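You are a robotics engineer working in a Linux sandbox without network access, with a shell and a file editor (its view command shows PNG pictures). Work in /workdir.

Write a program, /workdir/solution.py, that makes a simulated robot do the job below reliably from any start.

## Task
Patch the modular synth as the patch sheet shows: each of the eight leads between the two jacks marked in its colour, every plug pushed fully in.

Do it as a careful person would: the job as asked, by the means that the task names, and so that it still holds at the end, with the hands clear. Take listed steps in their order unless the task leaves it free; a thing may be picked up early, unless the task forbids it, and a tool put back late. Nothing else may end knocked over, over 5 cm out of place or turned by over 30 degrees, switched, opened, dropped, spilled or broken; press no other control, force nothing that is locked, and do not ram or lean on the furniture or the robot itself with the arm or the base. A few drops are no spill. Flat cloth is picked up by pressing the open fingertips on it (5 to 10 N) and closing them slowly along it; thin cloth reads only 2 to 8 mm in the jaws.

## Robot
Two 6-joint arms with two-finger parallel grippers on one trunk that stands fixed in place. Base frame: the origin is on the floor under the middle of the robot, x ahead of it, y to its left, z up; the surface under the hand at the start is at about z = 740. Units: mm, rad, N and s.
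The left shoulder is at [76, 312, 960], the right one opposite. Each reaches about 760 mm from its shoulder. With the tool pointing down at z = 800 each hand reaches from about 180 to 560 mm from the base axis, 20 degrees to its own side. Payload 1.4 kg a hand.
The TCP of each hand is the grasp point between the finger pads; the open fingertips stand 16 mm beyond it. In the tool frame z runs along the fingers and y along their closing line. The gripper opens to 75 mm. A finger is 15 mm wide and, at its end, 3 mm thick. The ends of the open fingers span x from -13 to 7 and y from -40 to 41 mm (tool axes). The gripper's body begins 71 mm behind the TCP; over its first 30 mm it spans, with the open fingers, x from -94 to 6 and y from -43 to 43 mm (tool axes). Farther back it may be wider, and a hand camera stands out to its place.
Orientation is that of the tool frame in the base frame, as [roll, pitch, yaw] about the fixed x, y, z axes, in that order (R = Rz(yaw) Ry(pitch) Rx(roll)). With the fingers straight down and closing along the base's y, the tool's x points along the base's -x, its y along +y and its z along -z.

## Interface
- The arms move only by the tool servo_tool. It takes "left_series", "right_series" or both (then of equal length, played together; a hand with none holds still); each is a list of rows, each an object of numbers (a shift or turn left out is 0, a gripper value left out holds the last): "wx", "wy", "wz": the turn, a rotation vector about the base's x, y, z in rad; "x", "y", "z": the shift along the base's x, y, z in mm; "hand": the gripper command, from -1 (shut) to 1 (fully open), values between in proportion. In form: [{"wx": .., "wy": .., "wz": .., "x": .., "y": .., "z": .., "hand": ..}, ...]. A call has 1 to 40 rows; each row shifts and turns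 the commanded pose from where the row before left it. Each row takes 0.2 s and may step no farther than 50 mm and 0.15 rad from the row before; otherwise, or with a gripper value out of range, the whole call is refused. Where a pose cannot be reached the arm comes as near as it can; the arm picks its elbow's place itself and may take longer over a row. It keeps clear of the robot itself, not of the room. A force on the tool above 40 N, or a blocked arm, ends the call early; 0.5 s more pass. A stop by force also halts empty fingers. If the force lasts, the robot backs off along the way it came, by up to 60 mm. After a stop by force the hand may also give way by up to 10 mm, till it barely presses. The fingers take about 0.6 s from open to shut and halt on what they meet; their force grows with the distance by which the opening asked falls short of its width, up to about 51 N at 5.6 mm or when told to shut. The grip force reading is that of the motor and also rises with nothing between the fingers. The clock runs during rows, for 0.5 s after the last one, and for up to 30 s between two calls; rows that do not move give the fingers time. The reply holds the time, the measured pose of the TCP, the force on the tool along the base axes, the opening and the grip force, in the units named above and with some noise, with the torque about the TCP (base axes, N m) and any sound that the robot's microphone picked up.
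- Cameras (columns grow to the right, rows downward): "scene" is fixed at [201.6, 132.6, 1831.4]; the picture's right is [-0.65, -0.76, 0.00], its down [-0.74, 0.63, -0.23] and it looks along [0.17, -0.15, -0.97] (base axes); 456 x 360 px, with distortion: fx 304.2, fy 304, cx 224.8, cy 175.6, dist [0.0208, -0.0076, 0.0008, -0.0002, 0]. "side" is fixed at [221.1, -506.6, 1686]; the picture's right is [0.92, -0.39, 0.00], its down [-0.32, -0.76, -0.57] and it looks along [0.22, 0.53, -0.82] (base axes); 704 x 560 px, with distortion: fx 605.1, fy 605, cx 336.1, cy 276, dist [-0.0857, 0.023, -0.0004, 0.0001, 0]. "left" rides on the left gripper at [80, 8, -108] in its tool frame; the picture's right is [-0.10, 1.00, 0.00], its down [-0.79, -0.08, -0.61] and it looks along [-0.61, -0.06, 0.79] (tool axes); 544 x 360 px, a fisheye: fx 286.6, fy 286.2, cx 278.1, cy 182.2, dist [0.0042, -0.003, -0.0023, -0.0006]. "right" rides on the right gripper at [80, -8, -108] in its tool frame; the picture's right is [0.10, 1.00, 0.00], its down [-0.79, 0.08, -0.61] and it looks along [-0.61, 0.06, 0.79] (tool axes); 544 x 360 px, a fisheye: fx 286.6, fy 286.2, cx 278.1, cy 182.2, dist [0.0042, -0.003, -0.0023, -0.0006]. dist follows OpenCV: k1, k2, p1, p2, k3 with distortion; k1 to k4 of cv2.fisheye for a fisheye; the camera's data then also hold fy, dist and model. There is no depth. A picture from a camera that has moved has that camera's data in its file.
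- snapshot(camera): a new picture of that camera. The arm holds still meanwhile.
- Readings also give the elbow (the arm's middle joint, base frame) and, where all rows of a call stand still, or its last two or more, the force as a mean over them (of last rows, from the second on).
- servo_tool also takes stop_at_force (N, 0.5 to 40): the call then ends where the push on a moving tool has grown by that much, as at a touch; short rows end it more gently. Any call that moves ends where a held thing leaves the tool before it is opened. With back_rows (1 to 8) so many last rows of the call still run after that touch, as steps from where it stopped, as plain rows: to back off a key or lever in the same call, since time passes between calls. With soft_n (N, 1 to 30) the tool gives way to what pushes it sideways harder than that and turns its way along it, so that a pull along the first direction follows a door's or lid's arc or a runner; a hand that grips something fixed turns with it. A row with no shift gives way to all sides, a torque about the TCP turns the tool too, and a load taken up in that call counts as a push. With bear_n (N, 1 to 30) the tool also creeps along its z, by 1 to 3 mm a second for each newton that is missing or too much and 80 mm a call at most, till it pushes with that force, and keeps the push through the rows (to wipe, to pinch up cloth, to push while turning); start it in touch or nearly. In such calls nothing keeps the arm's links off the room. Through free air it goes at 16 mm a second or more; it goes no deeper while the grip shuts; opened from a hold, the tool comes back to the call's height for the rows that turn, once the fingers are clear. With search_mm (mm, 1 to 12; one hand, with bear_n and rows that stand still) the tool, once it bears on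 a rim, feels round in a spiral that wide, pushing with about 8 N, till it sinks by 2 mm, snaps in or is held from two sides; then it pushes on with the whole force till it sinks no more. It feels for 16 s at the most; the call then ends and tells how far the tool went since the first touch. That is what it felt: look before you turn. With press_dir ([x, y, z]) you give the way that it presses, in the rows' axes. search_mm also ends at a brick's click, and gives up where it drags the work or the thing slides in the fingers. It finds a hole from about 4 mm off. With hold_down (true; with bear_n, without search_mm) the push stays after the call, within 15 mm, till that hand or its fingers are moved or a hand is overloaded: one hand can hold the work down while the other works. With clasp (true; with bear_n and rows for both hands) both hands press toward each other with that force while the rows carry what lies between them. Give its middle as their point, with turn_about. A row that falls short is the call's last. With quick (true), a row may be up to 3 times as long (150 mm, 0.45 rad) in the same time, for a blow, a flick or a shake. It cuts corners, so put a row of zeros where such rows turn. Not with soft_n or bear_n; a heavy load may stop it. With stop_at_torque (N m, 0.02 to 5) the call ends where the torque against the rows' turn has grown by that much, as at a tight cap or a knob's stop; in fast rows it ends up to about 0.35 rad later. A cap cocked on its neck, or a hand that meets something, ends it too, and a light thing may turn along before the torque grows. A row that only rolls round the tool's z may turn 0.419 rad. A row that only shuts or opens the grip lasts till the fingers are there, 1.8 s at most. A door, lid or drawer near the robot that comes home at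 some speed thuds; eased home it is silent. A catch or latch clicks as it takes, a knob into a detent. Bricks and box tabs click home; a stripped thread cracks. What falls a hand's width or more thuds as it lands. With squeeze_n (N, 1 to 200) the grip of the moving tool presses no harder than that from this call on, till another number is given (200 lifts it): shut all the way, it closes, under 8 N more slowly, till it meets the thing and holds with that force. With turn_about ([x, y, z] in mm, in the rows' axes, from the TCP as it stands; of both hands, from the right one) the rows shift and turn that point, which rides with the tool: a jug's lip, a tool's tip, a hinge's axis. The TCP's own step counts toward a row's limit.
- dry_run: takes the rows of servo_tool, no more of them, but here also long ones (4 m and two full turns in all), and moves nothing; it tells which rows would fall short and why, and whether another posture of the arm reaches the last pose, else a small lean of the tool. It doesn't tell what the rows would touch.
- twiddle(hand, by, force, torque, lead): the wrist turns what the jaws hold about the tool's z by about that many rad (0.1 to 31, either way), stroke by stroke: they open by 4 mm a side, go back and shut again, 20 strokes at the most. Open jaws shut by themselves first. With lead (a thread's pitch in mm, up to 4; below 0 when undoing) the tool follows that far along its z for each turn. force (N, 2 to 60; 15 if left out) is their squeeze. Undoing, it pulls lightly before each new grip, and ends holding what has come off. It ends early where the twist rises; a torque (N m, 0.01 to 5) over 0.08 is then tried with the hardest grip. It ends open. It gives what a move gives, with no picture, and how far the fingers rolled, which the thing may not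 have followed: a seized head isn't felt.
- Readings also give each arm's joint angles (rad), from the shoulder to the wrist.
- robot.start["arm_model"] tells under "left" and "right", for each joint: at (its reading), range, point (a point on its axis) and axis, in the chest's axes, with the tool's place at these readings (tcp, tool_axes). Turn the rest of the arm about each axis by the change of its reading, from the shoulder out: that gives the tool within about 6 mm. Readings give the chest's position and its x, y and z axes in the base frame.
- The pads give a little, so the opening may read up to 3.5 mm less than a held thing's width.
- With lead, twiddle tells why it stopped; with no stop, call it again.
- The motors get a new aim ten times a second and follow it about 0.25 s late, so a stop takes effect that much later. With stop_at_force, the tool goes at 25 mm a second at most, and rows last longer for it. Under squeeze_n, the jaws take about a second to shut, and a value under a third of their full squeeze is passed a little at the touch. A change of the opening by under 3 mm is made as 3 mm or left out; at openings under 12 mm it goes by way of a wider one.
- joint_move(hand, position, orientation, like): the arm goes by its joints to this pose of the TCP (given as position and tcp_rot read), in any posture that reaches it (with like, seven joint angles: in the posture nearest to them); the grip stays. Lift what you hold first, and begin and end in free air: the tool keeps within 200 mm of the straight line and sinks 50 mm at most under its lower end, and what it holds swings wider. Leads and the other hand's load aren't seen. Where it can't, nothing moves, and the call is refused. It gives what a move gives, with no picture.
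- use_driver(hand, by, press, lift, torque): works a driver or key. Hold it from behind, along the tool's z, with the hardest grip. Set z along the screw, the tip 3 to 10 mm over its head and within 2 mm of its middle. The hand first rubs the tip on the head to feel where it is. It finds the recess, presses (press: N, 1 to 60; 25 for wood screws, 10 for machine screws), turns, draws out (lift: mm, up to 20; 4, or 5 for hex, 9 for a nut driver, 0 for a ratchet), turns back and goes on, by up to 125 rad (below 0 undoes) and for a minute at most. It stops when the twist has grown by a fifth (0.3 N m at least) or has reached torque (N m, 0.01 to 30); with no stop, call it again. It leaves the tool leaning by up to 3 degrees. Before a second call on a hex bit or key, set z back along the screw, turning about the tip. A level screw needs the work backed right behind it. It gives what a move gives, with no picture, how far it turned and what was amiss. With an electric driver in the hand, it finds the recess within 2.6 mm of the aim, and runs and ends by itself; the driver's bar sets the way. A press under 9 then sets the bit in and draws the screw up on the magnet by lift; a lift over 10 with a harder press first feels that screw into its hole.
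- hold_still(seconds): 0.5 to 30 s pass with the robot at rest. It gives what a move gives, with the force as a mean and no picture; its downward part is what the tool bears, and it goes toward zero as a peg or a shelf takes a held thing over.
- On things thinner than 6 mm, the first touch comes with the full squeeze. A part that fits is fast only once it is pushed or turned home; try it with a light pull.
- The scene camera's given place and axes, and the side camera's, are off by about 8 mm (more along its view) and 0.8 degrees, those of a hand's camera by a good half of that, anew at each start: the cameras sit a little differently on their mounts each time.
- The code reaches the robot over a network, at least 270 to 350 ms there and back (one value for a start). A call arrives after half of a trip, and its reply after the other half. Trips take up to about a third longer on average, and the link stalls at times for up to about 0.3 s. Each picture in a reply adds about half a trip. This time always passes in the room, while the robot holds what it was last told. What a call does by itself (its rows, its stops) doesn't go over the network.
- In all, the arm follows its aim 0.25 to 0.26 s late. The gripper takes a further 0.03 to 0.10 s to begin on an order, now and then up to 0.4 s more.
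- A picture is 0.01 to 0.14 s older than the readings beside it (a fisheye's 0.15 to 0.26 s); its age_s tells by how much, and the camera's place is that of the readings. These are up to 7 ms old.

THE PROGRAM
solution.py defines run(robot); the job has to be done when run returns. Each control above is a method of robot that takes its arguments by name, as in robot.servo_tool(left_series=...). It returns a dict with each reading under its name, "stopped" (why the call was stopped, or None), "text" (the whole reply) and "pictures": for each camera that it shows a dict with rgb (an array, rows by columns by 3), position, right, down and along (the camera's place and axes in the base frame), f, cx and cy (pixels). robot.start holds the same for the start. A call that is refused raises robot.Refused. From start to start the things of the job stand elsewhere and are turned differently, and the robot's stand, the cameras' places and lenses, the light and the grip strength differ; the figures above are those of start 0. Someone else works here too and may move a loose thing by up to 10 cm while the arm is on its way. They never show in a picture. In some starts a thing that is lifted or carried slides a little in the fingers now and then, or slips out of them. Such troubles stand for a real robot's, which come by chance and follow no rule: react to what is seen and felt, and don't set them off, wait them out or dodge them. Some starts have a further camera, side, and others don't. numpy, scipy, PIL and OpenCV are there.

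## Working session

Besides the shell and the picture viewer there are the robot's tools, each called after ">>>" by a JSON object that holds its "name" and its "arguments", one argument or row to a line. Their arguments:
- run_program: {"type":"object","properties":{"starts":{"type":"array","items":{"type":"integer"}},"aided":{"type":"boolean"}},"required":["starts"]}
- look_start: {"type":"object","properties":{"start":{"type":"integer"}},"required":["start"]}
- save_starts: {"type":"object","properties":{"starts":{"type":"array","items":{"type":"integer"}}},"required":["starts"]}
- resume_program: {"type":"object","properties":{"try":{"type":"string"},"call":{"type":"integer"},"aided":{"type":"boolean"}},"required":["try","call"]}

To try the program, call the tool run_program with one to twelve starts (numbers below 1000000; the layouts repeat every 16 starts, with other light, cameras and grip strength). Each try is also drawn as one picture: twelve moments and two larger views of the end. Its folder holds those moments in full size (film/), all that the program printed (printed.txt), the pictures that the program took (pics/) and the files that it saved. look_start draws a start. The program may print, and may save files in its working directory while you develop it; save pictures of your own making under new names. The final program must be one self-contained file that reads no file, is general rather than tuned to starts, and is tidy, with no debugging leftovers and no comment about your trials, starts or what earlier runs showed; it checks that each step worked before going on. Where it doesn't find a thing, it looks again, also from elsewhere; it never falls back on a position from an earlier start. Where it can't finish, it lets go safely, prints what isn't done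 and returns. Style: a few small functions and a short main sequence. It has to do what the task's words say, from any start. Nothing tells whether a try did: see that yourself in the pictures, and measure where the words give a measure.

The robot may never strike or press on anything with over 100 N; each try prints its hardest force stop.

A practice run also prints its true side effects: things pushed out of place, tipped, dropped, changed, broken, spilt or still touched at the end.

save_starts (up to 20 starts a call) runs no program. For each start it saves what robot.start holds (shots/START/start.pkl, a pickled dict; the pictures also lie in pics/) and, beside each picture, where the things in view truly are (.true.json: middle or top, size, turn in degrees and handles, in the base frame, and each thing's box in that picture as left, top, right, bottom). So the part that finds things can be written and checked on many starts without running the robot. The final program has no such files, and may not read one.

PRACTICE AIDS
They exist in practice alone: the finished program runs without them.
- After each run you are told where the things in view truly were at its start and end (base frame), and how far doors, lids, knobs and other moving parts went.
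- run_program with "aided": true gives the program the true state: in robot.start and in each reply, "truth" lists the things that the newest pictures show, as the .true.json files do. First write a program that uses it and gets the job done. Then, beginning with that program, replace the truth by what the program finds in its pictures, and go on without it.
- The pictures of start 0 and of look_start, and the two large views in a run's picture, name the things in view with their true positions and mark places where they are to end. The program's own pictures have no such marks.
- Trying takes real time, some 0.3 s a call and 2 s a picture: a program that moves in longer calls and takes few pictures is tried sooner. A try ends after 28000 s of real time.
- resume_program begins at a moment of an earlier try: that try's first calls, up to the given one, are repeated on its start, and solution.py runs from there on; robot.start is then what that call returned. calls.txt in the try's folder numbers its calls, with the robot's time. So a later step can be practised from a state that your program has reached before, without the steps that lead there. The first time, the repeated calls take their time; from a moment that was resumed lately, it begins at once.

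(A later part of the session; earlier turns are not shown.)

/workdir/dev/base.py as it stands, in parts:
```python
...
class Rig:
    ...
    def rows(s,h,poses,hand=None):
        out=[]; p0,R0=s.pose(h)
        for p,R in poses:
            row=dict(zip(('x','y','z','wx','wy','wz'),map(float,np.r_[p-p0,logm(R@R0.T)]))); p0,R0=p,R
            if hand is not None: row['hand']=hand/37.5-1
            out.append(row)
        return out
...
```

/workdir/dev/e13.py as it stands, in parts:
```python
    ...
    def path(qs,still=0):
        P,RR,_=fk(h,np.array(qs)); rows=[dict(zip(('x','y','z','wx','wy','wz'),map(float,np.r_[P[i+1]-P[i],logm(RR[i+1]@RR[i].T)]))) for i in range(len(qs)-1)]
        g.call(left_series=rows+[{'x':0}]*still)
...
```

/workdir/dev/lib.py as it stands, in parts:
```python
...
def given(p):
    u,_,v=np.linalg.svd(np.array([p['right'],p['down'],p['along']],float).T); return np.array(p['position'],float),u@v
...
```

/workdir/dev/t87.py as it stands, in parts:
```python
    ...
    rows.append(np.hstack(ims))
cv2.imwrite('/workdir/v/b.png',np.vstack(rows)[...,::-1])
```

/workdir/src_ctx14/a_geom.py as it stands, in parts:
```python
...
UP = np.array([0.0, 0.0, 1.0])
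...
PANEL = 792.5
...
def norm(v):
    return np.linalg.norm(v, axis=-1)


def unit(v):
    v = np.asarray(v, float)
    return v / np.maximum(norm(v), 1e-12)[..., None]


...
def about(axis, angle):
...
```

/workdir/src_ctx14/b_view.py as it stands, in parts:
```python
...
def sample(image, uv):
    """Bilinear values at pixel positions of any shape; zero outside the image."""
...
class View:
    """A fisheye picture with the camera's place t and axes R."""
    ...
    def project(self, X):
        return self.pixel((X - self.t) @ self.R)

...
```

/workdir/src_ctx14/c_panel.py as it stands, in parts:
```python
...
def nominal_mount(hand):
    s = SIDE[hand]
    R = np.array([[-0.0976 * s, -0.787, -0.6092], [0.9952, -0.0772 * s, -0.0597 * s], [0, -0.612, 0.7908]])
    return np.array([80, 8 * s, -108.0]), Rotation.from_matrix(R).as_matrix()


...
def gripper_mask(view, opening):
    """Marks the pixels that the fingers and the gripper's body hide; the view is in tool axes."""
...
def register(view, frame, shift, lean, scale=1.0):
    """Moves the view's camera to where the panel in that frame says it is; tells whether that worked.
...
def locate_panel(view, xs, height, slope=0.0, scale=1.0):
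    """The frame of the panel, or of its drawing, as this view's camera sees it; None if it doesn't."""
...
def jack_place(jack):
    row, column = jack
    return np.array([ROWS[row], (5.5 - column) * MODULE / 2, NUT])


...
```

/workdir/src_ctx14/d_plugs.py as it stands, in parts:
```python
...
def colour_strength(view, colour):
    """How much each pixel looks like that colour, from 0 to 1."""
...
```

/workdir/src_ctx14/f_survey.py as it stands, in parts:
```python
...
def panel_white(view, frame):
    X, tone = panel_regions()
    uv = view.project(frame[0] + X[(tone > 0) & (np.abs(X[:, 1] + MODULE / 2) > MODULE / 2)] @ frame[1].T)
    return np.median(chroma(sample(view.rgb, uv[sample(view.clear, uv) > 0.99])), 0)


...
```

>>> {"name": "run_program", "arguments": {
  "starts": [49,52,54,56,59,60,61,63,64,66]
}}

```text
start 49: the program ran to its end; ended at 2153 s after 1378 calls; force stops 3, the hardest at 40 N; side effects: none; picture: runs/034_start49/film.png
truly, at the start (base frame, mm): red synth lead middle [487.0, 323.0, 742.0]; red patch plug middle [499.0, 222.0, 745.0], turned -156.0 degrees; red patch plug middle [537.0, 234.0, 745.0], turned 9.0 degrees; orange synth lead middle [574.0, -416.0, 742.0]; orange patch plug middle [586.0, -314.0, 745.0], turned 171.0 degrees; orange patch plug middle [624.0, -326.0, 745.0], turned -153.0 degrees; yellow synth lead middle [315.0, -401.0, 742.0]; yellow patch plug middle [339.0, -302.0, 745.0], turned 161.0 degrees; yellow patch plug middle [376.0, -319.0, 745.0], turned -131.0 degrees; green synth lead middle [412.0, 207.0, 742.0]; green patch plug middle [378.0, 108.0, 745.0], turned 5.0 degrees; green patch plug middle [417.0, 113.0, 745.0], turned -167.0 degrees; blue synth lead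 middle [644.0, 313.0, 742.0]; blue patch plug middle [586.0, 228.0, 745.0], turned -36.0 degrees; blue patch plug middle [622.0, 213.0, 745.0], turned -43.0 degrees; purple synth lead middle [424.0, -318.0, 742.0]
truly, at the end (base frame, mm): red synth lead middle [577.0, 63.0, 823.0]; red patch plug middle [509.0, 69.0, 803.0], turned 168.0 degrees; red patch plug middle [538.0, 36.0, 803.0], turned 144.0 degrees; orange synth lead middle [547.0, 15.0, 833.0]; orange patch plug middle [524.0, -45.0, 803.0], turned 19.0 degrees; orange patch plug middle [513.0, 96.0, 803.0], turned -45.0 degrees; yellow synth lead middle [568.0, 0.0, 822.0]; yellow patch plug middle [528.0, -18.0, 803.0], turned 8.0 degrees; yellow patch plug middle [504.0, 42.0, 803.0], turned -28.0 degrees; green synth lead middle [525.0, -57.0, 827.0]; green patch plug middle [500.0, 15.0, 803.0], turned 3.0 degrees; green patch plug middle [519.0, -72.0, 803.0], turned 155.0 degrees; blue synth lead middle [527.0, -81.0, 834.0]; blue patch plug middle [490.0, -39.0, 803.0], turned 84.0 degrees; blue patch plug middle [510.0, -127.0, 803.0], turned 162.0 degrees; purple synth lead middle [554.0, -112.0, 831.0]
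Setback: a move was stopped.
Setback: a move was stopped.
Setback: a move was stopped.
Setback: the plug did not snap in.
All leads are patched.

start 52: the program ran to its end; ended at 1968 s after 1252 calls; force stops 0; side effects: none; picture: runs/034_start52/film.png
truly, at the start (base frame, mm): red synth lead middle [506.0, 469.0, 742.0]; red patch plug middle [508.0, 367.0, 745.0], turned -161.0 degrees; red patch plug middle [547.0, 375.0, 745.0], turned 3.0 degrees; orange synth lead middle [612.0, -245.0, 742.0]; orange patch plug middle [626.0, -144.0, 745.0], turned 170.0 degrees; orange patch plug middle [664.0, -157.0, 745.0], turned -154.0 degrees; yellow synth lead middle [317.0, -260.0, 742.0]; yellow patch plug middle [326.0, -158.0, 745.0], turned 173.0 degrees; yellow patch plug middle [364.0, -169.0, 745.0], turned -108.0 degrees; green synth lead middle [462.0, 311.0, 742.0]; green patch plug middle [391.0, 238.0, 745.0], turned -56.0 degrees; green patch plug middle [424.0, 215.0, 745.0], turned 155.0 degrees; blue synth lead middle [628.0, 480.0, 742.0]; blue patch plug middle [610.0, 379.0, 745.0], turned -11.0 degrees; blue patch plug middle [650.0, 380.0, 745.0], turned -18.0 degrees; purple synth lead middle [424.0, -117.0, 742.0]
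truly, at the end (base frame, mm): red synth lead middle [596.0, 237.0, 824.0]; red patch plug middle [564.0, 204.0, 803.0], turned 154.0 degrees; red patch plug middle [531.0, 234.0, 803.0], turned 18.0 degrees; orange synth lead middle [535.0, 170.0, 823.0]; orange patch plug middle [533.0, 261.0, 803.0], turned -39.0 degrees; orange patch plug middle [558.0, 122.0, 803.0], turned 25.0 degrees; yellow synth lead middle [568.0, 194.0, 828.0]; yellow patch plug middle [560.0, 149.0, 803.0], turned 45.0 degrees; yellow patch plug middle [530.0, 207.0, 803.0], turned -6.0 degrees; green synth lead middle [586.0, 145.0, 865.0]; green patch plug middle [556.0, 95.0, 803.0], turned 176.0 degrees; green patch plug middle [528.0, 179.0, 803.0], turned 179.0 degrees; blue synth lead middle [555.0, 65.0, 826.0]; blue patch plug middle [552.0, 40.0, 803.0], turned 173.0 degrees; blue patch plug middle [524.0, 124.0, 803.0], turned -33.0 degrees; purple synth lead middle [590.0, 51.0, 837.0]
All leads are patched.

start 54: the program ran to its end; ended at 2300 s after 1429 calls; force stops 0; side effects: none; picture: runs/034_start54/film.png
truly, at the start (base frame, mm): red synth lead middle [586.0, 291.0, 742.0]; red patch plug middle [561.0, 192.0, 745.0], turned -176.0 degrees; red patch plug middle [601.0, 190.0, 745.0], turned -12.0 degrees; orange synth lead middle [595.0, -390.0, 742.0]; orange patch plug middle [640.0, -299.0, 745.0], turned -75.0 degrees; orange patch plug middle [671.0, -322.0, 745.0], turned 146.0 degrees; yellow synth lead middle [435.0, -263.0, 742.0]; yellow patch plug middle [398.0, -168.0, 745.0], turned -160.0 degrees; yellow patch plug middle [438.0, -161.0, 745.0], turned -131.0 degrees; green synth lead middle [523.0, 274.0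, 742.0]; green patch plug middle [482.0, 181.0, 745.0], turned -35.0 degrees; green patch plug middle [521.0, 172.0, 745.0], turned -180.0 degrees; blue synth lead middle [664.0, 214.0, 742.0]; blue patch plug middle [646.0, 113.0, 745.0], turned -12.0 degrees; blue patch plug middle [686.0, 114.0, 745.0], turned -19.0 degrees; purple synth lead middle [452.0, -379.0, 743.0]
truly, at the end (base frame, mm): red synth lead middle [550.0, 24.0, 828.0]; red patch plug middle [528.0, 46.0, 803.0], turned 145.0 degrees; red patch plug middle [494.0, 73.0, 803.0], turned -95.0 degrees; orange synth lead middle [516.0, 12.0, 826.0]; orange patch plug middle [530.0, -36.0, 803.0], turned 19.0 degrees; orange patch plug middle [494.0, 101.0, 803.0], turned 143.0 degrees; yellow synth lead middle [532.0, 17.0, 831.0]; yellow patch plug middle [529.0, -9.0, 803.0], turned 41.0 degrees; yellow patch plug middle [494.0, 46.0, 803.0], turned -172.0 degrees; green synth lead middle [557.0, -33.0, 835.0]; green patch plug middle [530.0, -64.0, 803.0], turned 132.0 degrees; green patch plug middle [495.0, 18.0, 803.0], turned 2.0 degrees; blue synth lead middle [557.0, -88.0, 823.0]; blue patch plug middle [495.0, -37.0, 803.0], turned -161.0 degrees; blue patch plug middle [531.0, -119.0, 803.0], turned 156.0 degrees; purple synth lead middle [569.0, -120.0, 821.0]
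Setback: the plug was missed.
Setback: the plug is no longer there.
Setback: the plug was missed.
Setback: the plug was missed.
All leads are patched.

start 56: the program ran to its end; ended at 2239 s after 1434 calls; force stops 0; side effects: none; picture: runs/034_start56/film.png
truly, at the start (base frame, mm): red synth lead middle [593.0, 281.0, 743.0]; red patch plug middle [551.0, 188.0, 745.0], turned -13.0 degrees; red patch plug middle [588.0, 179.0, 745.0], turned -13.0 degrees; orange synth lead middle [692.0, -367.0, 742.0]; orange patch plug middle [636.0, -282.0, 745.0], turned -149.0 degrees; orange patch plug middle [673.0, -267.0, 745.0], turned -113.0 degrees; yellow synth lead middle [354.0, -263.0, 742.0]; yellow patch plug middle [381.0, -164.0, 745.0], turned -28.0 degrees; yellow patch plug middle [417.0, -183.0, 745.0], turned -27.0 degrees; green synth lead middle [393.0, 219.0, 743.0]; green patch plug middle [368.0, 121.0, 745.0], turned -11.0 degrees; green patch plug middle [408.0, 120.0, 745.0], turned -175.0 degrees; blue synth lead middle [622.0, 305.0, 743.0]; blue patch plug middle [654.0, 207.0, 745.0], turned -77.0 degrees; blue patch plug middle [672.0, 220.0, 745.0], turned 19.0 degrees; purple synth lead middle [516.0, -386.0, 742.0]
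truly, at the end (base frame, mm): red synth lead middle [554.0, 27.0, 831.0]; red patch plug middle [543.0, 49.0, 803.0], turned 138.0 degrees; red patch plug middle [513.0, 81.0, 803.0], turned -59.0 degrees; orange synth lead middle [573.0, 38.0, 862.0]; orange patch plug middle [532.0, -33.0, 803.0], turned -16.0 degrees; orange patch plug middle [517.0, 108.0, 803.0], turned 9.0 degrees; yellow synth lead middle [532.0, 7.0, 821.0]; yellow patch plug middle [536.0, -5.0, 803.0], turned 42.0 degrees; yellow patch plug middle [510.0, 54.0, 803.0], turned 135.0 degrees; green synth lead middle [563.0, -24.0, 846.0]; green patch plug middle [528.0, -60.0, 803.0], turned 154.0 degrees; green patch plug middle [506.0, 27.0, 803.0], turned -177.0 degrees; blue synth lead middle [523.0, -40.0, 821.0]; blue patch plug middle [520.0, -114.0, 803.0], turned 118.0 degrees; blue patch plug middle [498.0, -28.0, 803.0], turned -17.0 degrees; purple synth lead middle [533.0, -118.0, 829.0]
Setback: the plug was missed.
All leads are patched.

start 59: the program ran to its end; ended at 3322 s after 1755 calls; force stops 0; side effects: none; picture: runs/034_start59/film.png
truly, at the start (base frame, mm): red synth lead middle [521.0, 349.0, 742.0]; red patch plug middle [527.0, 253.0, 745.0], turned -157.0 degrees; red patch plug middle [556.0, 250.0, 745.0], turned 13.0 degrees; orange synth lead middle [613.0, -375.0, 742.0]; orange patch plug middle [616.0, -273.0, 745.0], turned 176.0 degrees; orange patch plug middle [655.0, -282.0, 745.0], turned -148.0 degrees; yellow synth lead middle [417.0, -256.0, 742.0]; yellow patch plug middle [365.0, -167.0, 745.0], turned -155.0 degrees; yellow patch plug middle [403.0, -154.0, 745.0], turned -134.0 degrees; green synth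 lead middle [450.0, 348.0, 742.0]; green patch plug middle [432.0, 244.0, 745.0], turned 179.0 degrees; green patch plug middle [469.0, 252.0, 745.0], turned 177.0 degrees; blue synth lead middle [665.0, 360.0, 742.0]; blue patch plug middle [647.0, 259.0, 745.0], turned -11.0 degrees; blue patch plug middle [687.0, 260.0, 745.0], turned -18.0 degrees; purple synth lead middle [455.0, -350.0, 744.0]
truly, at the end (base frame, mm): red synth lead middle [565.0, 137.0, 823.0]; red patch plug middle [497.0, 136.0, 803.0], turned 179.0 degrees; red patch plug middle [528.0, 106.0, 803.0], turned 147.0 degrees; orange synth lead middle [531.0, 73.0, 827.0]; orange patch plug middle [522.0, 24.0, 803.0], turned 24.0 degrees; orange patch plug middle [499.0, 164.0, 803.0], turned 169.0 degrees; yellow synth lead middle [555.0, 95.0, 830.0]; yellow patch plug middle [524.0, 52.0, 803.0], turned 41.0 degrees; yellow patch plug middle [494.0, 109.0, 803.0], turned 167.0 degrees; green synth lead middle [550.0, 24.0, 830.0]; green patch plug middle [520.0, -3.0, 803.0], turned 128.0 degrees; green patch plug middle [492.0, 82.0, 803.0], turned -25.0 degrees; blue synth lead middle [512.0, 14.0, 827.0]; blue patch plug middle [516.0, -58.0, 803.0], turned -155.0 degrees; blue patch plug middle [488.0, 27.0, 803.0], turned 26.0 degrees; purple synth lead middle [510.0, -29.0, 825.0]
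Setback: the plug cannot be brought to the jack as it is held.
Setback: the grip is too shallow.
Setback: the plug is no longer there.
Setback: the plug is no longer there.
Setback: the plug is no longer there.
Setback: the plug is no longer there.
Setback: the plug is no longer there.
Setback: the plug is no longer there.
Setback: the plug is no longer there.
Setback: the plug is no longer there.
Setback: the plug is no longer there.
Setback: the plug is no longer there.
Setback: the plug is no longer there.
Setback: the plug is no longer there.
Setback: the plug is no longer there.
Setback: the plug is no longer there.
Setback: the hole was not found.
All leads are patched.

start 60: the program ran to its end; ended at 2397 s after 1604 calls; force stops 0; side effects: none; picture: runs/034_start60/film.png
truly, at the start (base frame, mm): red synth lead middle [510.0, 140.0, 742.0]; red patch plug middle [510.0, 38.0, 745.0], turned -162.0 degrees; red patch plug middle [549.0, 45.0, 745.0], turned 2.0 degrees; orange synth lead middle [599.0, -542.0, 742.0]; orange patch plug middle [596.0, -440.0, 745.0], turned 179.0 degrees; orange patch plug middle [636.0, -447.0, 745.0], turned -145.0 degrees; yellow synth lead middle [346.0, -553.0, 742.0]; yellow patch plug middle [351.0, -451.0, 745.0], turned 150.0 degrees; yellow patch plug middle [389.0, -461.0, 745.0], turned -164.0 degrees; green synth lead middle [390.0, 120.0, 743.0]; green patch plug middle [427.0, 23.0, 745.0], turned -149.0 degrees; green patch plug middle [459.0, 48.0, 745.0], turned -150.0 degrees; blue synth lead middle [633.0, 128.0, 742.0]; blue patch plug middle [659.0, 29.0, 745.0], turned 13.0 degrees; blue patch plug middle [695.0, 46.0, 745.0], turned 6.0 degrees; purple synth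 lead middle [335.0, -444.0, 743.0]
truly, at the end (base frame, mm): red synth lead middle [547.0, -105.0, 841.0]; red patch plug middle [506.0, -109.0, 803.0], turned 152.0 degrees; red patch plug middle [474.0, -79.0, 803.0], turned 139.0 degrees; orange synth lead middle [495.0, -149.0, 827.0]; orange patch plug middle [500.0, -191.0, 803.0], turned -8.0 degrees; orange patch plug middle [475.0, -52.0, 803.0], turned 169.0 degrees; yellow synth lead middle [514.0, -153.0, 826.0]; yellow patch plug middle [502.0, -164.0, 803.0], turned 14.0 degrees; yellow patch plug middle [471.0, -107.0, 803.0], turned -176.0 degrees; green synth lead middle [492.0, -145.0, 828.0]; green patch plug middle [498.0, -219.0, 803.0], turned 179.0 degrees; green patch plug middle [469.0, -134.0, 803.0], turned -18.0 degrees; blue synth lead middle [528.0, -223.0, 832.0]; blue patch plug middle [466.0, -189.0, 803.0], turned -3.0 degrees; blue patch plug middle [494.0, -274.0, 803.0], turned 178.0 degrees; purple synth lead middle [507.0, -277.0, 828.0]
Setback: the plug was missed.
Setback: the wrist can push no harder.
Setback: the wrist can push no harder.
Setback: the plug did not snap in.
All leads are patched.

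start 61: the program ran to its end; ended at 2038 s after 1259 calls; force stops 0; side effects: none; picture: runs/034_start61/film.png
truly, at the start (base frame, mm): red synth lead middle [553.0, 449.0, 742.0]; red patch plug middle [513.0, 355.0, 745.0], turned 175.0 degrees; red patch plug middle [553.0, 347.0, 745.0], turned -20.0 degrees; orange synth lead middle [617.0, -237.0, 742.0]; orange patch plug middle [580.0, -141.0, 745.0], turned -161.0 degrees; orange patch plug middle [619.0, -135.0, 745.0], turned -126.0 degrees; yellow synth lead middle [422.0, -154.0, 742.0]; yellow patch plug middle [370.0, -65.0, 745.0], turned -156.0 degrees; yellow patch plug middle [409.0, -52.0, 745.0], turned -138.0 degrees; green synth lead middle [372.0, 331.0, 742.0]; green patch plug middle [338.0, 232.0, 745.0], turned -11.0 degrees; green patch plug middle [378.0, 232.0, 745.0], turned -13.0 degrees; blue synth lead middle [660.0, 465.0, 742.0]; blue patch plug middle [620.0, 371.0, 745.0], turned -24.0 degrees; blue patch plug middle [659.0, 362.0, 745.0], turned -31.0 degrees; purple synth lead middle [456.0, -266.0, 743.0]
truly, at the end (base frame, mm): red synth lead middle [567.0, 188.0, 827.0]; red patch plug middle [554.0, 202.0, 803.0], turned 166.0 degrees; red patch plug middle [522.0, 232.0, 803.0], turned -48.0 degrees; orange synth lead middle [539.0, 162.0, 828.0]; orange patch plug middle [548.0, 120.0, 803.0], turned 20.0 degrees; orange patch plug middle [524.0, 259.0, 803.0], turned 134.0 degrees; yellow synth lead middle [565.0, 176.0, 831.0]; yellow patch plug middle [550.0, 147.0, 803.0], turned 40.0 degrees; yellow patch plug middle [520.0, 204.0, 803.0], turned 163.0 degrees; green synth lead middle [579.0, 135.0, 852.0]; green patch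 plug middle [546.0, 92.0, 803.0], turned 179.0 degrees; green patch plug middle [518.0, 177.0, 803.0], turned 151.0 degrees; blue synth lead middle [559.0, 70.0, 830.0]; blue patch plug middle [542.0, 37.0, 803.0], turned 154.0 degrees; blue patch plug middle [514.0, 122.0, 803.0], turned -20.0 degrees; purple synth lead middle [576.0, 55.0, 836.0]
Setback: the plug cannot be brought to the jack as it is held.
All leads are patched.

start 63: the program ran to its end; ended at 3823 s after 2259 calls; force stops 0; side effects: none; picture: runs/034_start63/film.png
truly, at the start (base frame, mm): red synth lead middle [513.0, 413.0, 742.0]; red patch plug middle [505.0, 311.0, 745.0], turned -166.0 degrees; red patch plug middle [545.0, 316.0, 745.0], turned -2.0 degrees; orange synth lead middle [618.0, -294.0, 742.0]; orange patch plug middle [598.0, -193.0, 745.0], turned -171.0 degrees; orange patch plug middle [638.0, -193.0, 745.0], turned -135.0 degrees; yellow synth lead middle [476.0, -362.0, 744.0]; yellow patch plug middle [449.0, -263.0, 745.0], turned -101.0 degrees; yellow patch plug middle [489.0, -261.0, 745.0], turned -104.0 degrees; green synth lead middle [418.0, 393.0, 742.0]; green patch plug middle [431.0, 292.0, 745.0], turned -4.0 degrees; green patch plug middle [469.0, 305.0, 745.0], turned -148.0 degrees; blue synth lead middle [667.0, 394.0, 742.0]; blue patch plug middle [613.0, 307.0, 745.0], turned -33.0 degrees; blue patch plug middle [650.0, 293.0, 745.0], turned -40.0 degrees; purple synth lead middle [396.0, -285.0, 742.0]
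truly, at the end (base frame, mm): red synth lead middle [533.0, 125.0, 829.0]; red patch plug middle [514.0, 146.0, 803.0], turned 146.0 degrees; red patch plug middle [478.0, 169.0, 803.0], turned -79.0 degrees; orange synth lead middle [505.0, 110.0, 825.0]; orange patch plug middle [523.0, 63.0, 803.0], turned 16.0 degrees; orange patch plug middle [475.0, 197.0, 803.0], turned 170.0 degrees; yellow synth lead middle [528.0, 101.0, 825.0]; yellow patch plug middle [480.0, 142.0, 803.0], turned 135.0 degrees; yellow patch plug middle [520.0, 91.0, 803.0], turned 31.0 degrees; green synth lead middle [533.0, 58.0, 831.0]; green patch plug middle [483.0, 115.0, 803.0], turned 103.0 degrees; green patch plug middle [525.0, 36.0, 803.0], turned 141.0 degrees; blue synth lead middle [560.0, 35.0, 848.0]; blue patch plug middle [531.0, -19.0, 803.0], turned -176.0 degrees; blue patch plug middle [489.0, 60.0, 803.0], turned -122.0 degrees; purple synth lead middle [572.0, -25.0, 836.0]
Setback: the hole was not found.
Setback: the plug cannot be brought to the jack as it is held.
All leads are patched.

start 64: the program ran to its end; ended at 4505 s after 2159 calls; force stops 0; side effects: none; picture: runs/034_start64/film.png
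truly, at the start (base frame, mm): red synth lead middle [517.0, 327.0, 742.0]; red patch plug middle [497.0, 227.0, 745.0], turned -174.0 degrees; red patch plug middle [537.0, 226.0, 745.0], turned -9.0 degrees; orange synth lead middle [568.0, -351.0, 743.0]; orange patch plug middle [593.0, -254.0, 745.0], turned 154.0 degrees; orange patch plug middle [628.0, -268.0, 745.0], turned 154.0 degrees; yellow synth lead middle [360.0, -310.0, 743.0]; yellow patch plug middle [340.0, -208.0, 745.0], turned -125.0 degrees; yellow patch plug middle [378.0, -211.0, 745.0], turned -178.0 degrees; green synth lead middle [374.0, 250.0, 744.0]; green patch plug middle [379.0, 148.0, 745.0], turned -155.0 degrees; green patch plug middle [417.0, 160.0, 745.0], turned 19.0 degrees; blue synth lead middle [582.0, 378.0, 742.0]; blue patch plug middle [587.0, 276.0, 745.0], turned 2.0 degrees; blue patch plug middle [626.0, 286.0, 745.0], turned -5.0 degrees; purple synth lead middle [349.0, -211.0, 742.0]
truly, at the end (base frame, mm): red synth lead middle [581.0, 114.0, 823.0]; red patch plug middle [513.0, 125.0, 803.0], turned 151.0 degrees; red patch plug middle [543.0, 93.0, 803.0], turned 153.0 degrees; orange synth lead middle [516.0, 63.0, 819.0]; orange patch plug middle [532.0, 11.0, 803.0], turned 10.0 degrees; orange patch plug middle [516.0, 152.0, 803.0], turned -172.0 degrees; yellow synth lead middle [547.0, 78.0, 834.0]; yellow patch plug middle [536.0, 39.0, 803.0], turned 33.0 degrees; yellow patch plug middle [509.0, 98.0, 803.0], turned -55.0 degrees; green synth lead middle [576.0, 29.0, 841.0]; green patch plug middle [506.0, 70.0, 803.0], turned 149.0 degrees; green patch plug middle [529.0, -16.0, 803.0], turned 155.0 degrees; blue synth lead middle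 [539.0, -46.0, 827.0]; blue patch plug middle [521.0, -70.0, 803.0], turned 137.0 degrees; blue patch plug middle [498.0, 16.0, 803.0], turned 20.0 degrees; purple synth lead middle [520.0, -91.0, 819.0]
Setback: the grip is too shallow.
Setback: the plug does not stand in its jack.
Setback: the plug was missed.
Setback: the plug is no longer there.
Setback: no plug can be reached.
Setback: the plug is no longer there.
Setback: the plug was missed.
Setback: the plug was missed.
Setback: the plug was missed.
All leads are patched.

start 66: the program ran to its end; ended at 3803 s after 2316 calls; force stops 0; side effects: none; picture: runs/034_start66/film.png
truly, at the start (base frame, mm): red synth lead middle [486.0, 377.0, 742.0]; red patch plug middle [500.0, 276.0, 745.0], turned -154.0 degrees; red patch plug middle [538.0, 289.0, 745.0], turned 10.0 degrees; orange synth lead middle [588.0, -378.0, 743.0]; orange patch plug middle [585.0, -277.0, 745.0], turned 174.0 degrees; orange patch plug middle [623.0, -281.0, 745.0], turned 172.0 degrees; yellow synth lead middle [346.0, -294.0, 742.0]; yellow patch plug middle [339.0, -192.0, 745.0], turned -179.0 degrees; yellow patch plug middle [379.0, -197.0, 745.0], turned -143.0 degrees; green synth lead middle [335.0, 237.0, 742.0]; green patch plug middle [332.0, 135.0, 745.0], turned -13.0 degrees; green patch plug middle [371.0, 142.0, 745.0], turned -158.0 degrees; blue synth lead middle [662.0, 370.0, 742.0]; blue patch plug middle [604.0, 286.0, 745.0], turned -36.0 degrees; blue patch plug middle [641.0, 270.0, 745.0], turned -43.0 degrees; purple synth lead middle [408.0, -317.0, 742.0]
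truly, at the end (base frame, mm): red synth lead middle [578.0, 127.0, 821.0]; red patch plug middle [509.0, 126.0, 803.0], turned -171.0 degrees; red patch plug middle [541.0, 97.0, 803.0], turned 143.0 degrees; orange synth lead middle [577.0, 93.0, 840.0]; orange patch plug middle [536.0, 14.0, 803.0], turned 42.0 degrees; orange patch plug middle [510.0, 154.0, 803.0], turned 11.0 degrees; yellow synth lead middle [565.0, 73.0, 833.0]; yellow patch plug middle [537.0, 42.0, 803.0], turned 37.0 degrees; yellow patch plug middle [507.0, 99.0, 803.0], turned -166.0 degrees; green synth lead middle [560.0, 17.0, 850.0]; green patch plug middle [534.0, -13.0, 803.0], turned 177.0 degrees; green patch plug middle [505.0, 71.0, 803.0], turned 150.0 degrees; blue synth lead middle [519.0, -52.0, 824.0]; blue patch plug middle [531.0, -68.0, 803.0], turned 162.0 degrees; blue patch plug middle [502.0, 17.0, 803.0], turned -17.0 degrees; purple synth lead middle [540.0, -96.0, 851.0]
Setback: the plug was missed.
Setback: the plug cannot be brought to the jack as it is held.
Setback: the plug did not snap in.
Setback: the hole was not found.
Setback: the plug is no longer there.
Setback: the plug was missed.
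Setback: the plug was missed.
Setback: the hole was not found.
Setback: the hole was not found.
Setback: the plug cannot be brought to the jack as it is held.
All leads are patched.
```

```bash
cd /workdir; cmp solution.py runs/034_start66/solution.py && echo same; for d in runs/034_start*; do echo $d $(ls $d/pics/*.png | sed 's/.*\///' | sort -n | tail -9 | tr '\n' ' '); tail -12 $d/calls.txt | awk '{printf "%s:%s ",$1,substr($4,1,2)} END{print ""}'; done; ls runs/034_start49/film; cat runs/034_start49/pics/$(ls runs/034_start49/pics | grep json | sort -n | tail -1)
```

```text
same
runs/034_start49 1423_right.png 1425_right.png 1427_right.png 1429_right.png 1435_right.png 1440_left.png 1443_right.png 1445_right.png 1447_right.png
1367:se 1368:se 1369:se 1370:sn 1371:se 1372:se 1373:sn 1374:se 1375:sn 1376:se 1377:sn 1378:se 
runs/034_start52 1298_left.png 1300_left.png 1302_left.png 1304_left.png 1306_left.png 1308_left.png 1310_left.png 1313_left.png 1317_left.png
1241:sn 1242:se 1243:sn 1244:se 1245:sn 1246:se 1247:se 1248:se 1249:sn 1250:se 1251:se 1252:se 
runs/034_start54 1476_right.png 1478_right.png 1480_right.png 1482_right.png 1484_right.png 1486_right.png 1494_left.png 1497_right.png 1499_right.png
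1418:se 1419:se 1420:se 1421:se 1422:se 1423:sn 1424:se 1425:se 1426:sn 1427:se 1428:sn 1429:se 
runs/034_start56 1483_left.png 1485_left.png 1487_left.png 1489_left.png 1491_left.png 1493_left.png 1495_left.png 1497_left.png 1501_left.png
1423:sn 1424:se 1425:sn 1426:se 1427:sn 1428:se 1429:se 1430:se 1431:sn 1432:se 1433:se 1434:se 
runs/034_start59 1806_right.png 1808_right.png 1811_right.png 1813_right.png 1815_right.png 1817_right.png 1823_right.png 1828_left.png 1831_right.png
1744:se 1745:se 1746:sn 1747:se 1748:se 1749:se 1750:se 1751:sn 1752:se 1753:se 1754:sn 1755:se 
runs/034_start60 1654_right.png 1656_right.png 1658_right.png 1661_right.png 1667_right.png 1671_right.png 1673_right.png 1675_right.png 1677_right.png
1593:sn 1594:se 1595:se 1596:se 1597:sn 1598:se 1599:sn 1600:se 1601:sn 1602:se 1603:sn 1604:se 
runs/034_start61 1300_right.png 1302_right.png 1306_right.png 1308_right.png 1310_right.png 1312_right.png 1318_right.png 1323_left.png 1326_left.png
1248:se 1249:se 1250:se 1251:sn 1252:se 1253:se 1254:se 1255:se 1256:sn 1257:se 1258:sn 1259:se 
runs/034_start63 2315_right.png 2317_right.png 2319_right.png 2321_right.png 2323_right.png 2329_right.png 2334_left.png 2336_left.png 2338_left.png
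2248:se 2249:sn 2250:se 2251:se 2252:se 2253:se 2254:sn 2255:se 2256:sn 2257:se 2258:sn 2259:se 
runs/034_start64 2215_right.png 2217_right.png 2219_right.png 2221_right.png 2227_right.png 2232_left.png 2235_right.png 2238_left.png 2241_right.png
2148:se 2149:sn 2150:se 2151:se 2152:sn 2153:se 2154:se 2155:sn 2156:se 2157:se 2158:sn 2159:se 
runs/034_start66 2368_left.png 2371_left.png 2373_left.png 2375_left.png 2381_left.png 2385_left.png 2388_right.png 2391_left.png 2395_right.png
2305:se 2306:sn 2307:se 2308:se 2309:sn 2310:se 2311:se 2312:sn 2313:se 2314:se 2315:sn 2316:se 
00_0s.png
01_56s.png
02_128s.png
03_202s.png
04_313s.png
05_484s.png
06_734s.png
07_906s.png
08_1118s.png
09_1378s.png
10_1785s.png
11_2153s.png
{"position": [363.8, -220.3, 933.9], "right": [0.1006, 0.9948, -0.0159], "down": [0.4876, -0.0354, 0.8723], "along": [0.8672, -0.0955, -0.4886], "f": 286.6, "cx": 278.1, "cy": 182.2, "fy": 286.2, "dist": [0.0042, -0.003, -0.0023, -0.0006], "model": "fisheye", "age_s": 0.234}
```

View /workdir/runs/034_start49/film.png

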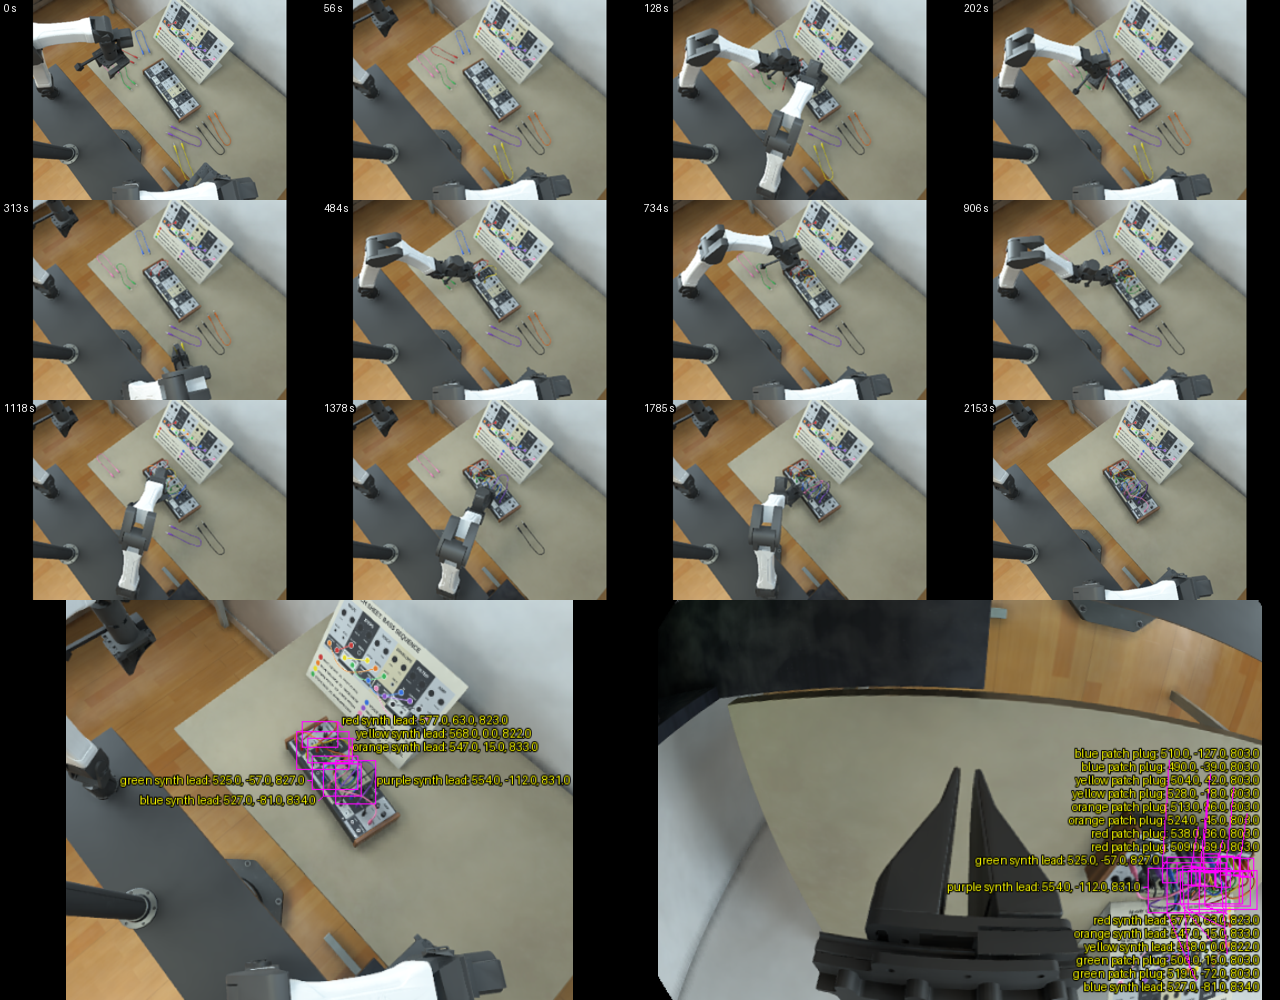

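```bash
cd /workdir/dev; cat > t119.py <<'EOF'
# registers the last pictures of each try of the tidy build, from the true end places of the red and blue plugs
from lib import *
import json,os
from multiprocessing import Pool
END={49:((513,96),(510,-127)),52:((533,261),(552,40)),54:((494,101),(531,-119)),56:((517,108),(520,-114)),59:((499,164),(516,-58)),
     60:((475,-52),(494,-274)),61:((524,259),(542,37)),63:((475,197),(531,-19)),64:((516,152),(521,-70)),66:((510,154),(531,-68))}
def frame(s):
    a,b=np.array(END[s],float); A,B=jack_place((0,0))[:2],jack_place((1,8))[:2]
    yaw=np.arctan2(*(b-a)[::-1])-np.arctan2(*(B-A)[::-1]); R=about(2,yaw)
    return np.r_[(a+b)/2-R[:2,:2]@(A+B)/2,PANEL],R
def load(f):
    p=json.load(open(f[:-4]+'.json')); p['rgb']=cv2.imread(f)[...,::-1].copy(); p['dist']=np.array(p['dist']); h=f[:-4].split('_')[-1]
    v=View(p,*nominal_mount(h)); v.clear=gripper_mask(v,10); v.t,v.R=given(p); return v
def job(s):
    fs=sorted([f for f in glob.glob(f'/workdir/runs/034_start{s}/pics/*.png') if f.endswith(('left.png','right.png'))],key=lambda f:int(os.path.basename(f).split('_')[0]))[-60:]
    out=[]
    for f in fs:
        v=load(f); fr=frame(s)
        if not register(v,fr,12,0.05) or v.met<100:
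            t,R,m=v.t,v.R,v.met; w=load(f); got=locate_panel(w,np.arange(410,700,7.),PANEL)
            if got: v=w; v.t,v.R=fr[0]+fr[1]@((w.t-got[0])@got[1]),fr[1]@got[1].T@w.R
        out.append((f,v.t,v.R,int(v.met)))
    return s,out
if __name__=='__main__':
    cv2.setNumThreads(1)
    with Pool(min(10,os.cpu_count())) as P: res=dict(P.map(job,END))
    pickle.dump(res,open('/tmp/end34.pk','wb'))
    for s,out in res.items():
        fr=frame(s); print(s,*[f"{os.path.basename(f).split('_')[0]}{f.split('_')[-1][0]}:{m}/{int(((t-fr[0])@fr[1])[2])}" for f,t,R,m in out if ((t-fr[0])@fr[1])[2]>100][-8:],'| last',os.path.basename(out[-1][0]),((out[-1][1]-fr[0])@fr[1]).round())
EOF
nproc; time python t119.py
```

```text
2
49 1423r:153/102 1425r:162/102 1427r:153/102 1429r:158/109 1440l:178/124 1443r:131/141 1445r:99/133 1447r:140/144 | last 1447_right.png [-148. -190.  145.]
52 1255l:165/141 1257l:182/158 1259l:155/127 1270l:0/111 1274l:118/100 1278l:143/104 1313l:0/100 1317l:142/100 | last 1317_left.png [-113.  118.  101.]
54 1476r:130/103 1478r:112/109 1480r:120/105 1484r:121/101 1486r:117/108 1494l:127/151 1497r:137/150 1499r:96/134 | last 1499_right.png [-163.   15.  135.]
56 1483l:166/104 1485l:170/111 1487l:170/103 1491l:167/102 1493l:165/103 1495l:166/109 1497l:169/102 1501l:170/104 | last 1501_left.png [-148.   77.  104.]
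59 1808r:161/105 1811r:166/105 1813r:163/104 1815r:171/103 1817r:162/101 1823r:166/100 1828l:127/149 1831r:149/139 | last 1831_right.png [-197.  -43.  140.]
60 1654r:172/104 1656r:172/104 1658r:174/104 1661r:170/112 1671r:138/154 1673r:189/158 1675r:94/135 1677r:121/143 | last 1677_right.png [-162. -175.  144.]
61 1256r:0/131 1258r:0/109 1268l:145/120 1271l:146/119 1274l:147/119 1277l:143/119 1323l:131/148 1326l:200/142 | last 1326_left.png [-187.  -21.  143.]
63 2273l:173/116 2276l:174/116 2279l:170/116 2282l:160/116 2321r:174/101 2334l:126/126 2336l:94/131 2338l:134/148 | last 2338_left.png [-188.   34.  148.]
64 2215r:139/101 2217r:132/108 2219r:137/100 2221r:132/100 2232l:167/128 2235r:137/138 2238l:183/157 2241r:133/144 | last 2241_right.png [-159. -185.  144.]
66 2324r:124/119 2327r:130/118 2330r:122/118 2333r:119/118 2385l:129/151 2388r:136/135 2391l:171/149 2395r:114/139 | last 2395_right.png [-142. -192.  140.]
real	2m19.490s
user	3m38.092s
sys	0m11.556s
```

```bash
cd /workdir/dev; cat > t120.py <<'EOF'
# foot crops of the purple, black and pink plugs: the best of the last views, and the lowest one
from t119 import *
res=pickle.load(open('/tmp/end34.pk','rb')); rows=[]
def crop(v,hole):
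    to=unit((v.t-hole)*[1,1,0]); X=hole+4.5*to+np.arange(18,-8,-.2)[:130,None,None]*UP+np.arange(-10,10,.2)[None,:,None]*np.cross(UP,to)
    im=sample(v.rgb,v.project(X)); im=np.clip(im*min(3,230/max(np.percentile(im,99),1)),0,255).astype(np.uint8); im[90,:12]=im[90,-12:]=(255,0,0); return im
for s in map(int,sys.argv[1].split(',')):
    fr=frame(s); V=[]
    for f,t,R,m in res[s]:
        if m>=90:
            v=load(f); v.t,v.R,v.met=t,R,m; v.white=panel_white(v,fr); V.append((int(os.path.basename(f).split('_')[0]),v))
    ims=[]
    for j,c in (((0,7),'purple'),((1,9),'purple'),((0,8),'black'),((1,10),'black'),((0,6),'pink'),((1,11),'pink')):
        hole=fr[0]+fr[1]@jack_place(j); C=[]
        for n,v in V:
            foot=hole+1.5*UP+4.5*unit((v.t-hole)*[1,1,0]); uv=v.project(foot)
            if sample(v.clear,uv)>.9 and sample(colour_strength(v,c),uv)>.5: C.append((n,v))
        pick=[C[-1],min(C,key=lambda c:norm(c[1].t-hole)+2*(c[1].t-hole)[2])] if C else []
        for k in range(2):
            im=np.zeros((130,100,3),np.uint8)
            if pick:
                n,v=pick[k]; im=crop(v,hole); cv2.putText(im,f"{s} {'FB'[j[0]]}{j[1]} {n}",(1,10),0,.36,(0,255,255),1)
            ims.append(im)
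    rows.append(np.hstack(ims))
cv2.imwrite('/workdir/v/b.png',np.vstack(rows)[...,::-1])
EOF
python t120.py 49,52,54,56,59,60,61,63,64,66; python - <<'EOF'
from t119 import *
res=pickle.load(open('/tmp/end34.pk','rb'))
for s in (52,56):
    fr=frame(s); print(s,*[f"{os.path.basename(f).split('_')[0]}{f.split('_')[-1][0]}:{m}{((t-fr[0])@fr[1]).round().astype(int).tolist()}".replace(' ','') for f,t,R,m in res[s][-36:]])
EOF
```

```text
52 1224l:146[-145,27,96] 1226l:147[-148,21,95] 1228l:143[-146,26,93] 1234l:139[-146,26,90] 1238l:126[-174,154,153] 1240l:192[-190,-37,136] 1242l:179[-170,-9,151] 1246r:126[-157,-196,129] 1249l:152[-189,0,124] 1252r:165[-194,-132,136] 1255l:165[-179,95,142] 1257l:182[-146,112,158] 1259l:155[-132,113,128] 1263l:135[-118,112,99] 1266l:140[-116,118,100] 1268l:139[-117,113,100] 1270l:0[-112,127,111] 1272l:140[-118,114,98] 1274l:118[-119,120,101] 1276l:141[-118,112,98] 1278l:143[-112,118,104] 1280l:143[-118,113,99] 1286l:128[-122,112,91] 1288l:133[-120,110,97] 1290l:133[-120,111,95] 1292l:131[-117,112,99] 1296l:144[-118,118,95] 1298l:141[-119,113,95] 1300l:144[-119,119,94] 1302l:139[-115,113,99] 1304l:116[-117,119,100] 1306l:132[-125,113,88] 1308l:145[-119,118,94] 1310l:136[-115,113,99] 1313l:0[-119,128,100] 1317l:142[-113,118,101]
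56 1411r:157[-129,-196,105] 1417r:150[-129,-196,102] 1422l:0[-179,146,138] 1425r:150[-185,-33,144] 1427r:0[-156,-3,121] 1429r:122[-156,-186,144] 1432r:125[-189,-13,141] 1434r:164[-191,-143,145] 1437l:160[-181,100,146] 1439l:180[-171,87,163] 1441l:171[-161,81,140] 1445l:172[-150,75,110] 1447l:167[-149,74,106] 1450l:164[-143,81,106] 1452l:174[-148,76,106] 1454l:164[-139,78,111] 1456l:174[-148,76,106] 1458l:171[-150,85,97] 1460l:168[-149,75,104] 1462l:167[-141,79,109] 1464l:175[-148,75,105] 1470l:159[-150,76,96] 1472l:166[-151,77,102] 1474l:166[-151,75,106] 1476l:163[-150,75,105] 1479l:166[-146,82,104] 1481l:170[-148,77,106] 1483l:166[-145,83,105] 1485l:170[-144,74,112] 1487l:170[-147,83,103] 1489l:171[-155,80,97] 1491l:167[-146,83,102] 1493l:165[-148,77,104] 1495l:166[-141,80,109] 1497l:169[-150,77,103] 1501l:170[-148,77,104]
```

View /workdir/v/b.png

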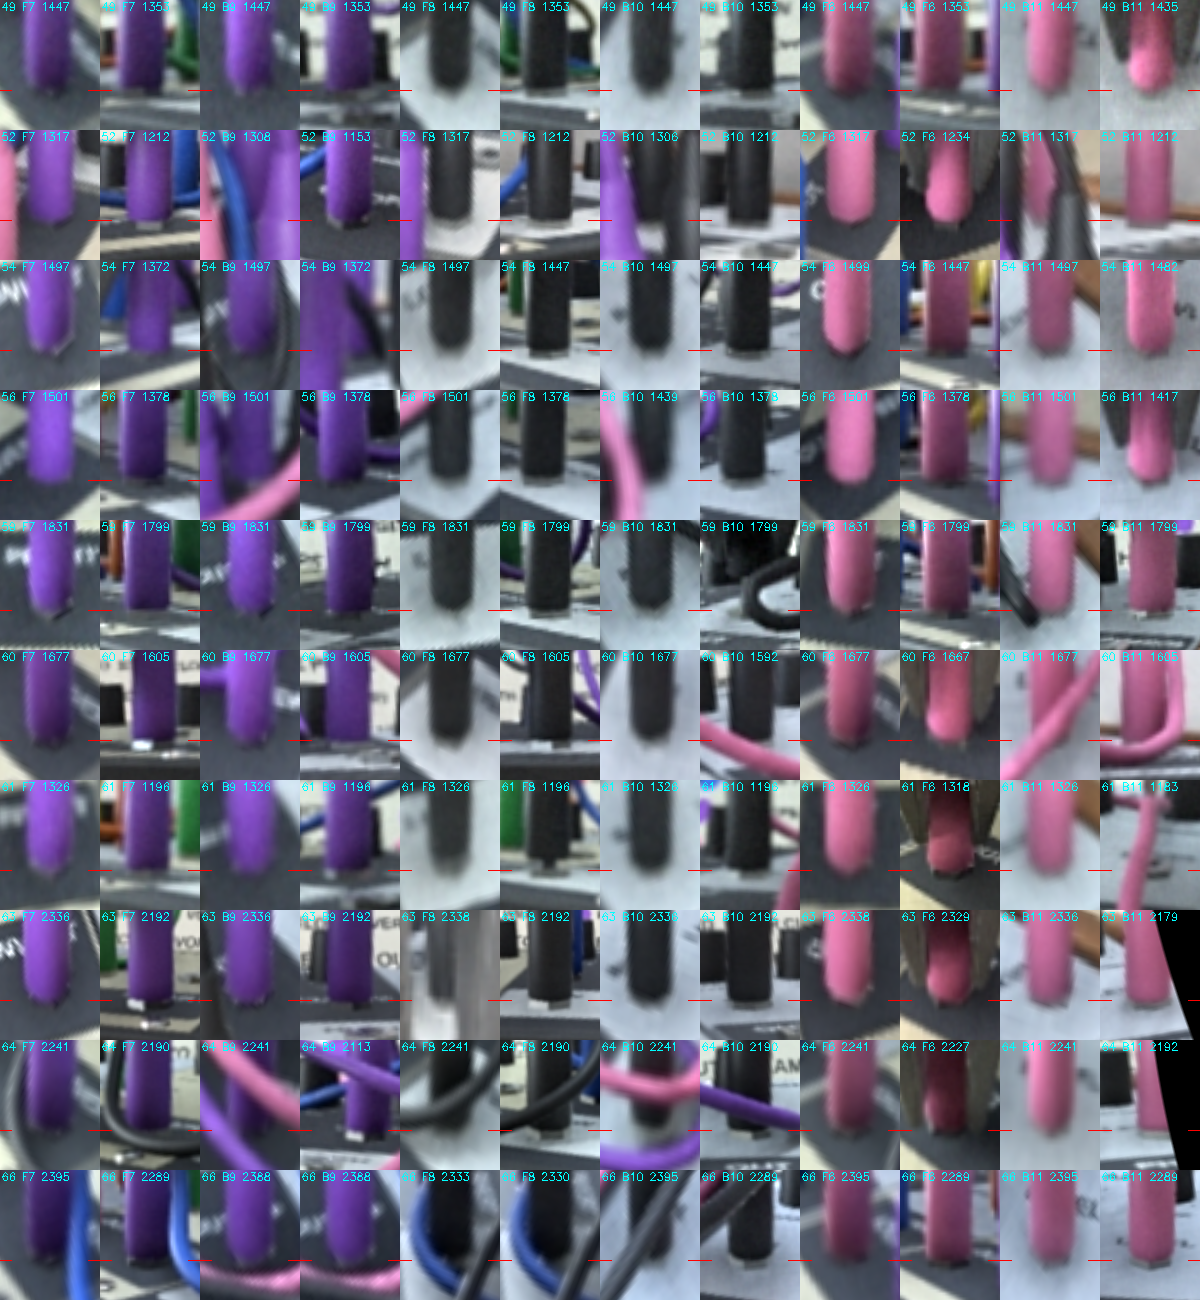

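>>> {"name": "save_starts", "arguments": {
  "starts": [49,52,54,56,59,60,61,63,64,66]
}}

```text
shots/49: start.pkl, pics/000_scene.true.json, pics/000_right.true.json, pics/000_left.true.json, pics/000_side.true.json
shots/52: start.pkl, pics/000_scene.true.json, pics/000_right.true.json, pics/000_left.true.json, pics/000_side.true.json
shots/54: start.pkl, pics/000_scene.true.json, pics/000_right.true.json, pics/000_left.true.json, pics/000_side.true.json
shots/56: start.pkl, pics/000_scene.true.json, pics/000_right.true.json, pics/000_left.true.json, pics/000_side.true.json
shots/59: start.pkl, pics/000_scene.true.json, pics/000_right.true.json, pics/000_left.true.json, pics/000_side.true.json
shots/60: start.pkl, pics/000_scene.true.json, pics/000_right.true.json, pics/000_left.true.json, pics/000_side.true.json
shots/61: start.pkl, pics/000_scene.true.json, pics/000_right.true.json, pics/000_left.true.json, pics/000_side.true.json
shots/63: start.pkl, pics/000_scene.true.json, pics/000_right.true.json, pics/000_left.true.json, pics/000_side.true.json
shots/64: start.pkl, pics/000_scene.true.json, pics/000_right.true.json, pics/000_left.true.json, pics/000_side.true.json
shots/66: start.pkl, pics/000_scene.true.json, pics/000_right.true.json, pics/000_left.true.json, pics/000_side.true.json
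```

```bash
cd /workdir/dev; cat > t121.py <<'EOF'
# several late views of the plugs that were partly hidden
from t119 import *
res=pickle.load(open('/tmp/end34.pk','rb')); rows=[]
def crop(v,hole):
    to=unit((v.t-hole)*[1,1,0]); X=hole+4.5*to+np.arange(18,-8,-.2)[:130,None,None]*UP+np.arange(-10,10,.2)[None,:,None]*np.cross(UP,to)
    im=sample(v.rgb,v.project(X)); im=np.clip(im*min(3,230/max(np.percentile(im,99),1)),0,255).astype(np.uint8); im[90,:12]=im[90,-12:]=(255,0,0); return im
for s,j in ((52,(1,9)),(54,(1,9)),(61,(0,8)),(63,(0,8)),(64,(1,9)),(66,(0,8))):
    fr=frame(s); hole=fr[0]+fr[1]@jack_place(j); ims=[]; seen=[]
    for f,t,R,m in res[s][::-1]:
        if m<90 or any(norm(t-u)<22 for u in seen) or len(ims)==12: continue
        v=load(f); v.t,v.R=t,R
        if sample(v.clear,v.project(hole))<.9: continue
        seen.append(t); im=crop(v,hole); cv2.putText(im,f"{s} {'FB'[j[0]]}{j[1]} {os.path.basename(f).split('_')[0]}",(1,10),0,.36,(0,255,255),1); ims.append(im)
    rows.append(np.hstack(ims+[np.zeros((130,100,3),np.uint8)]*(12-len(ims))))
cv2.imwrite('/workdir/v/b.png',np.vstack(rows)[...,::-1])
EOF
python t121.py
```

```text
(no output)
```

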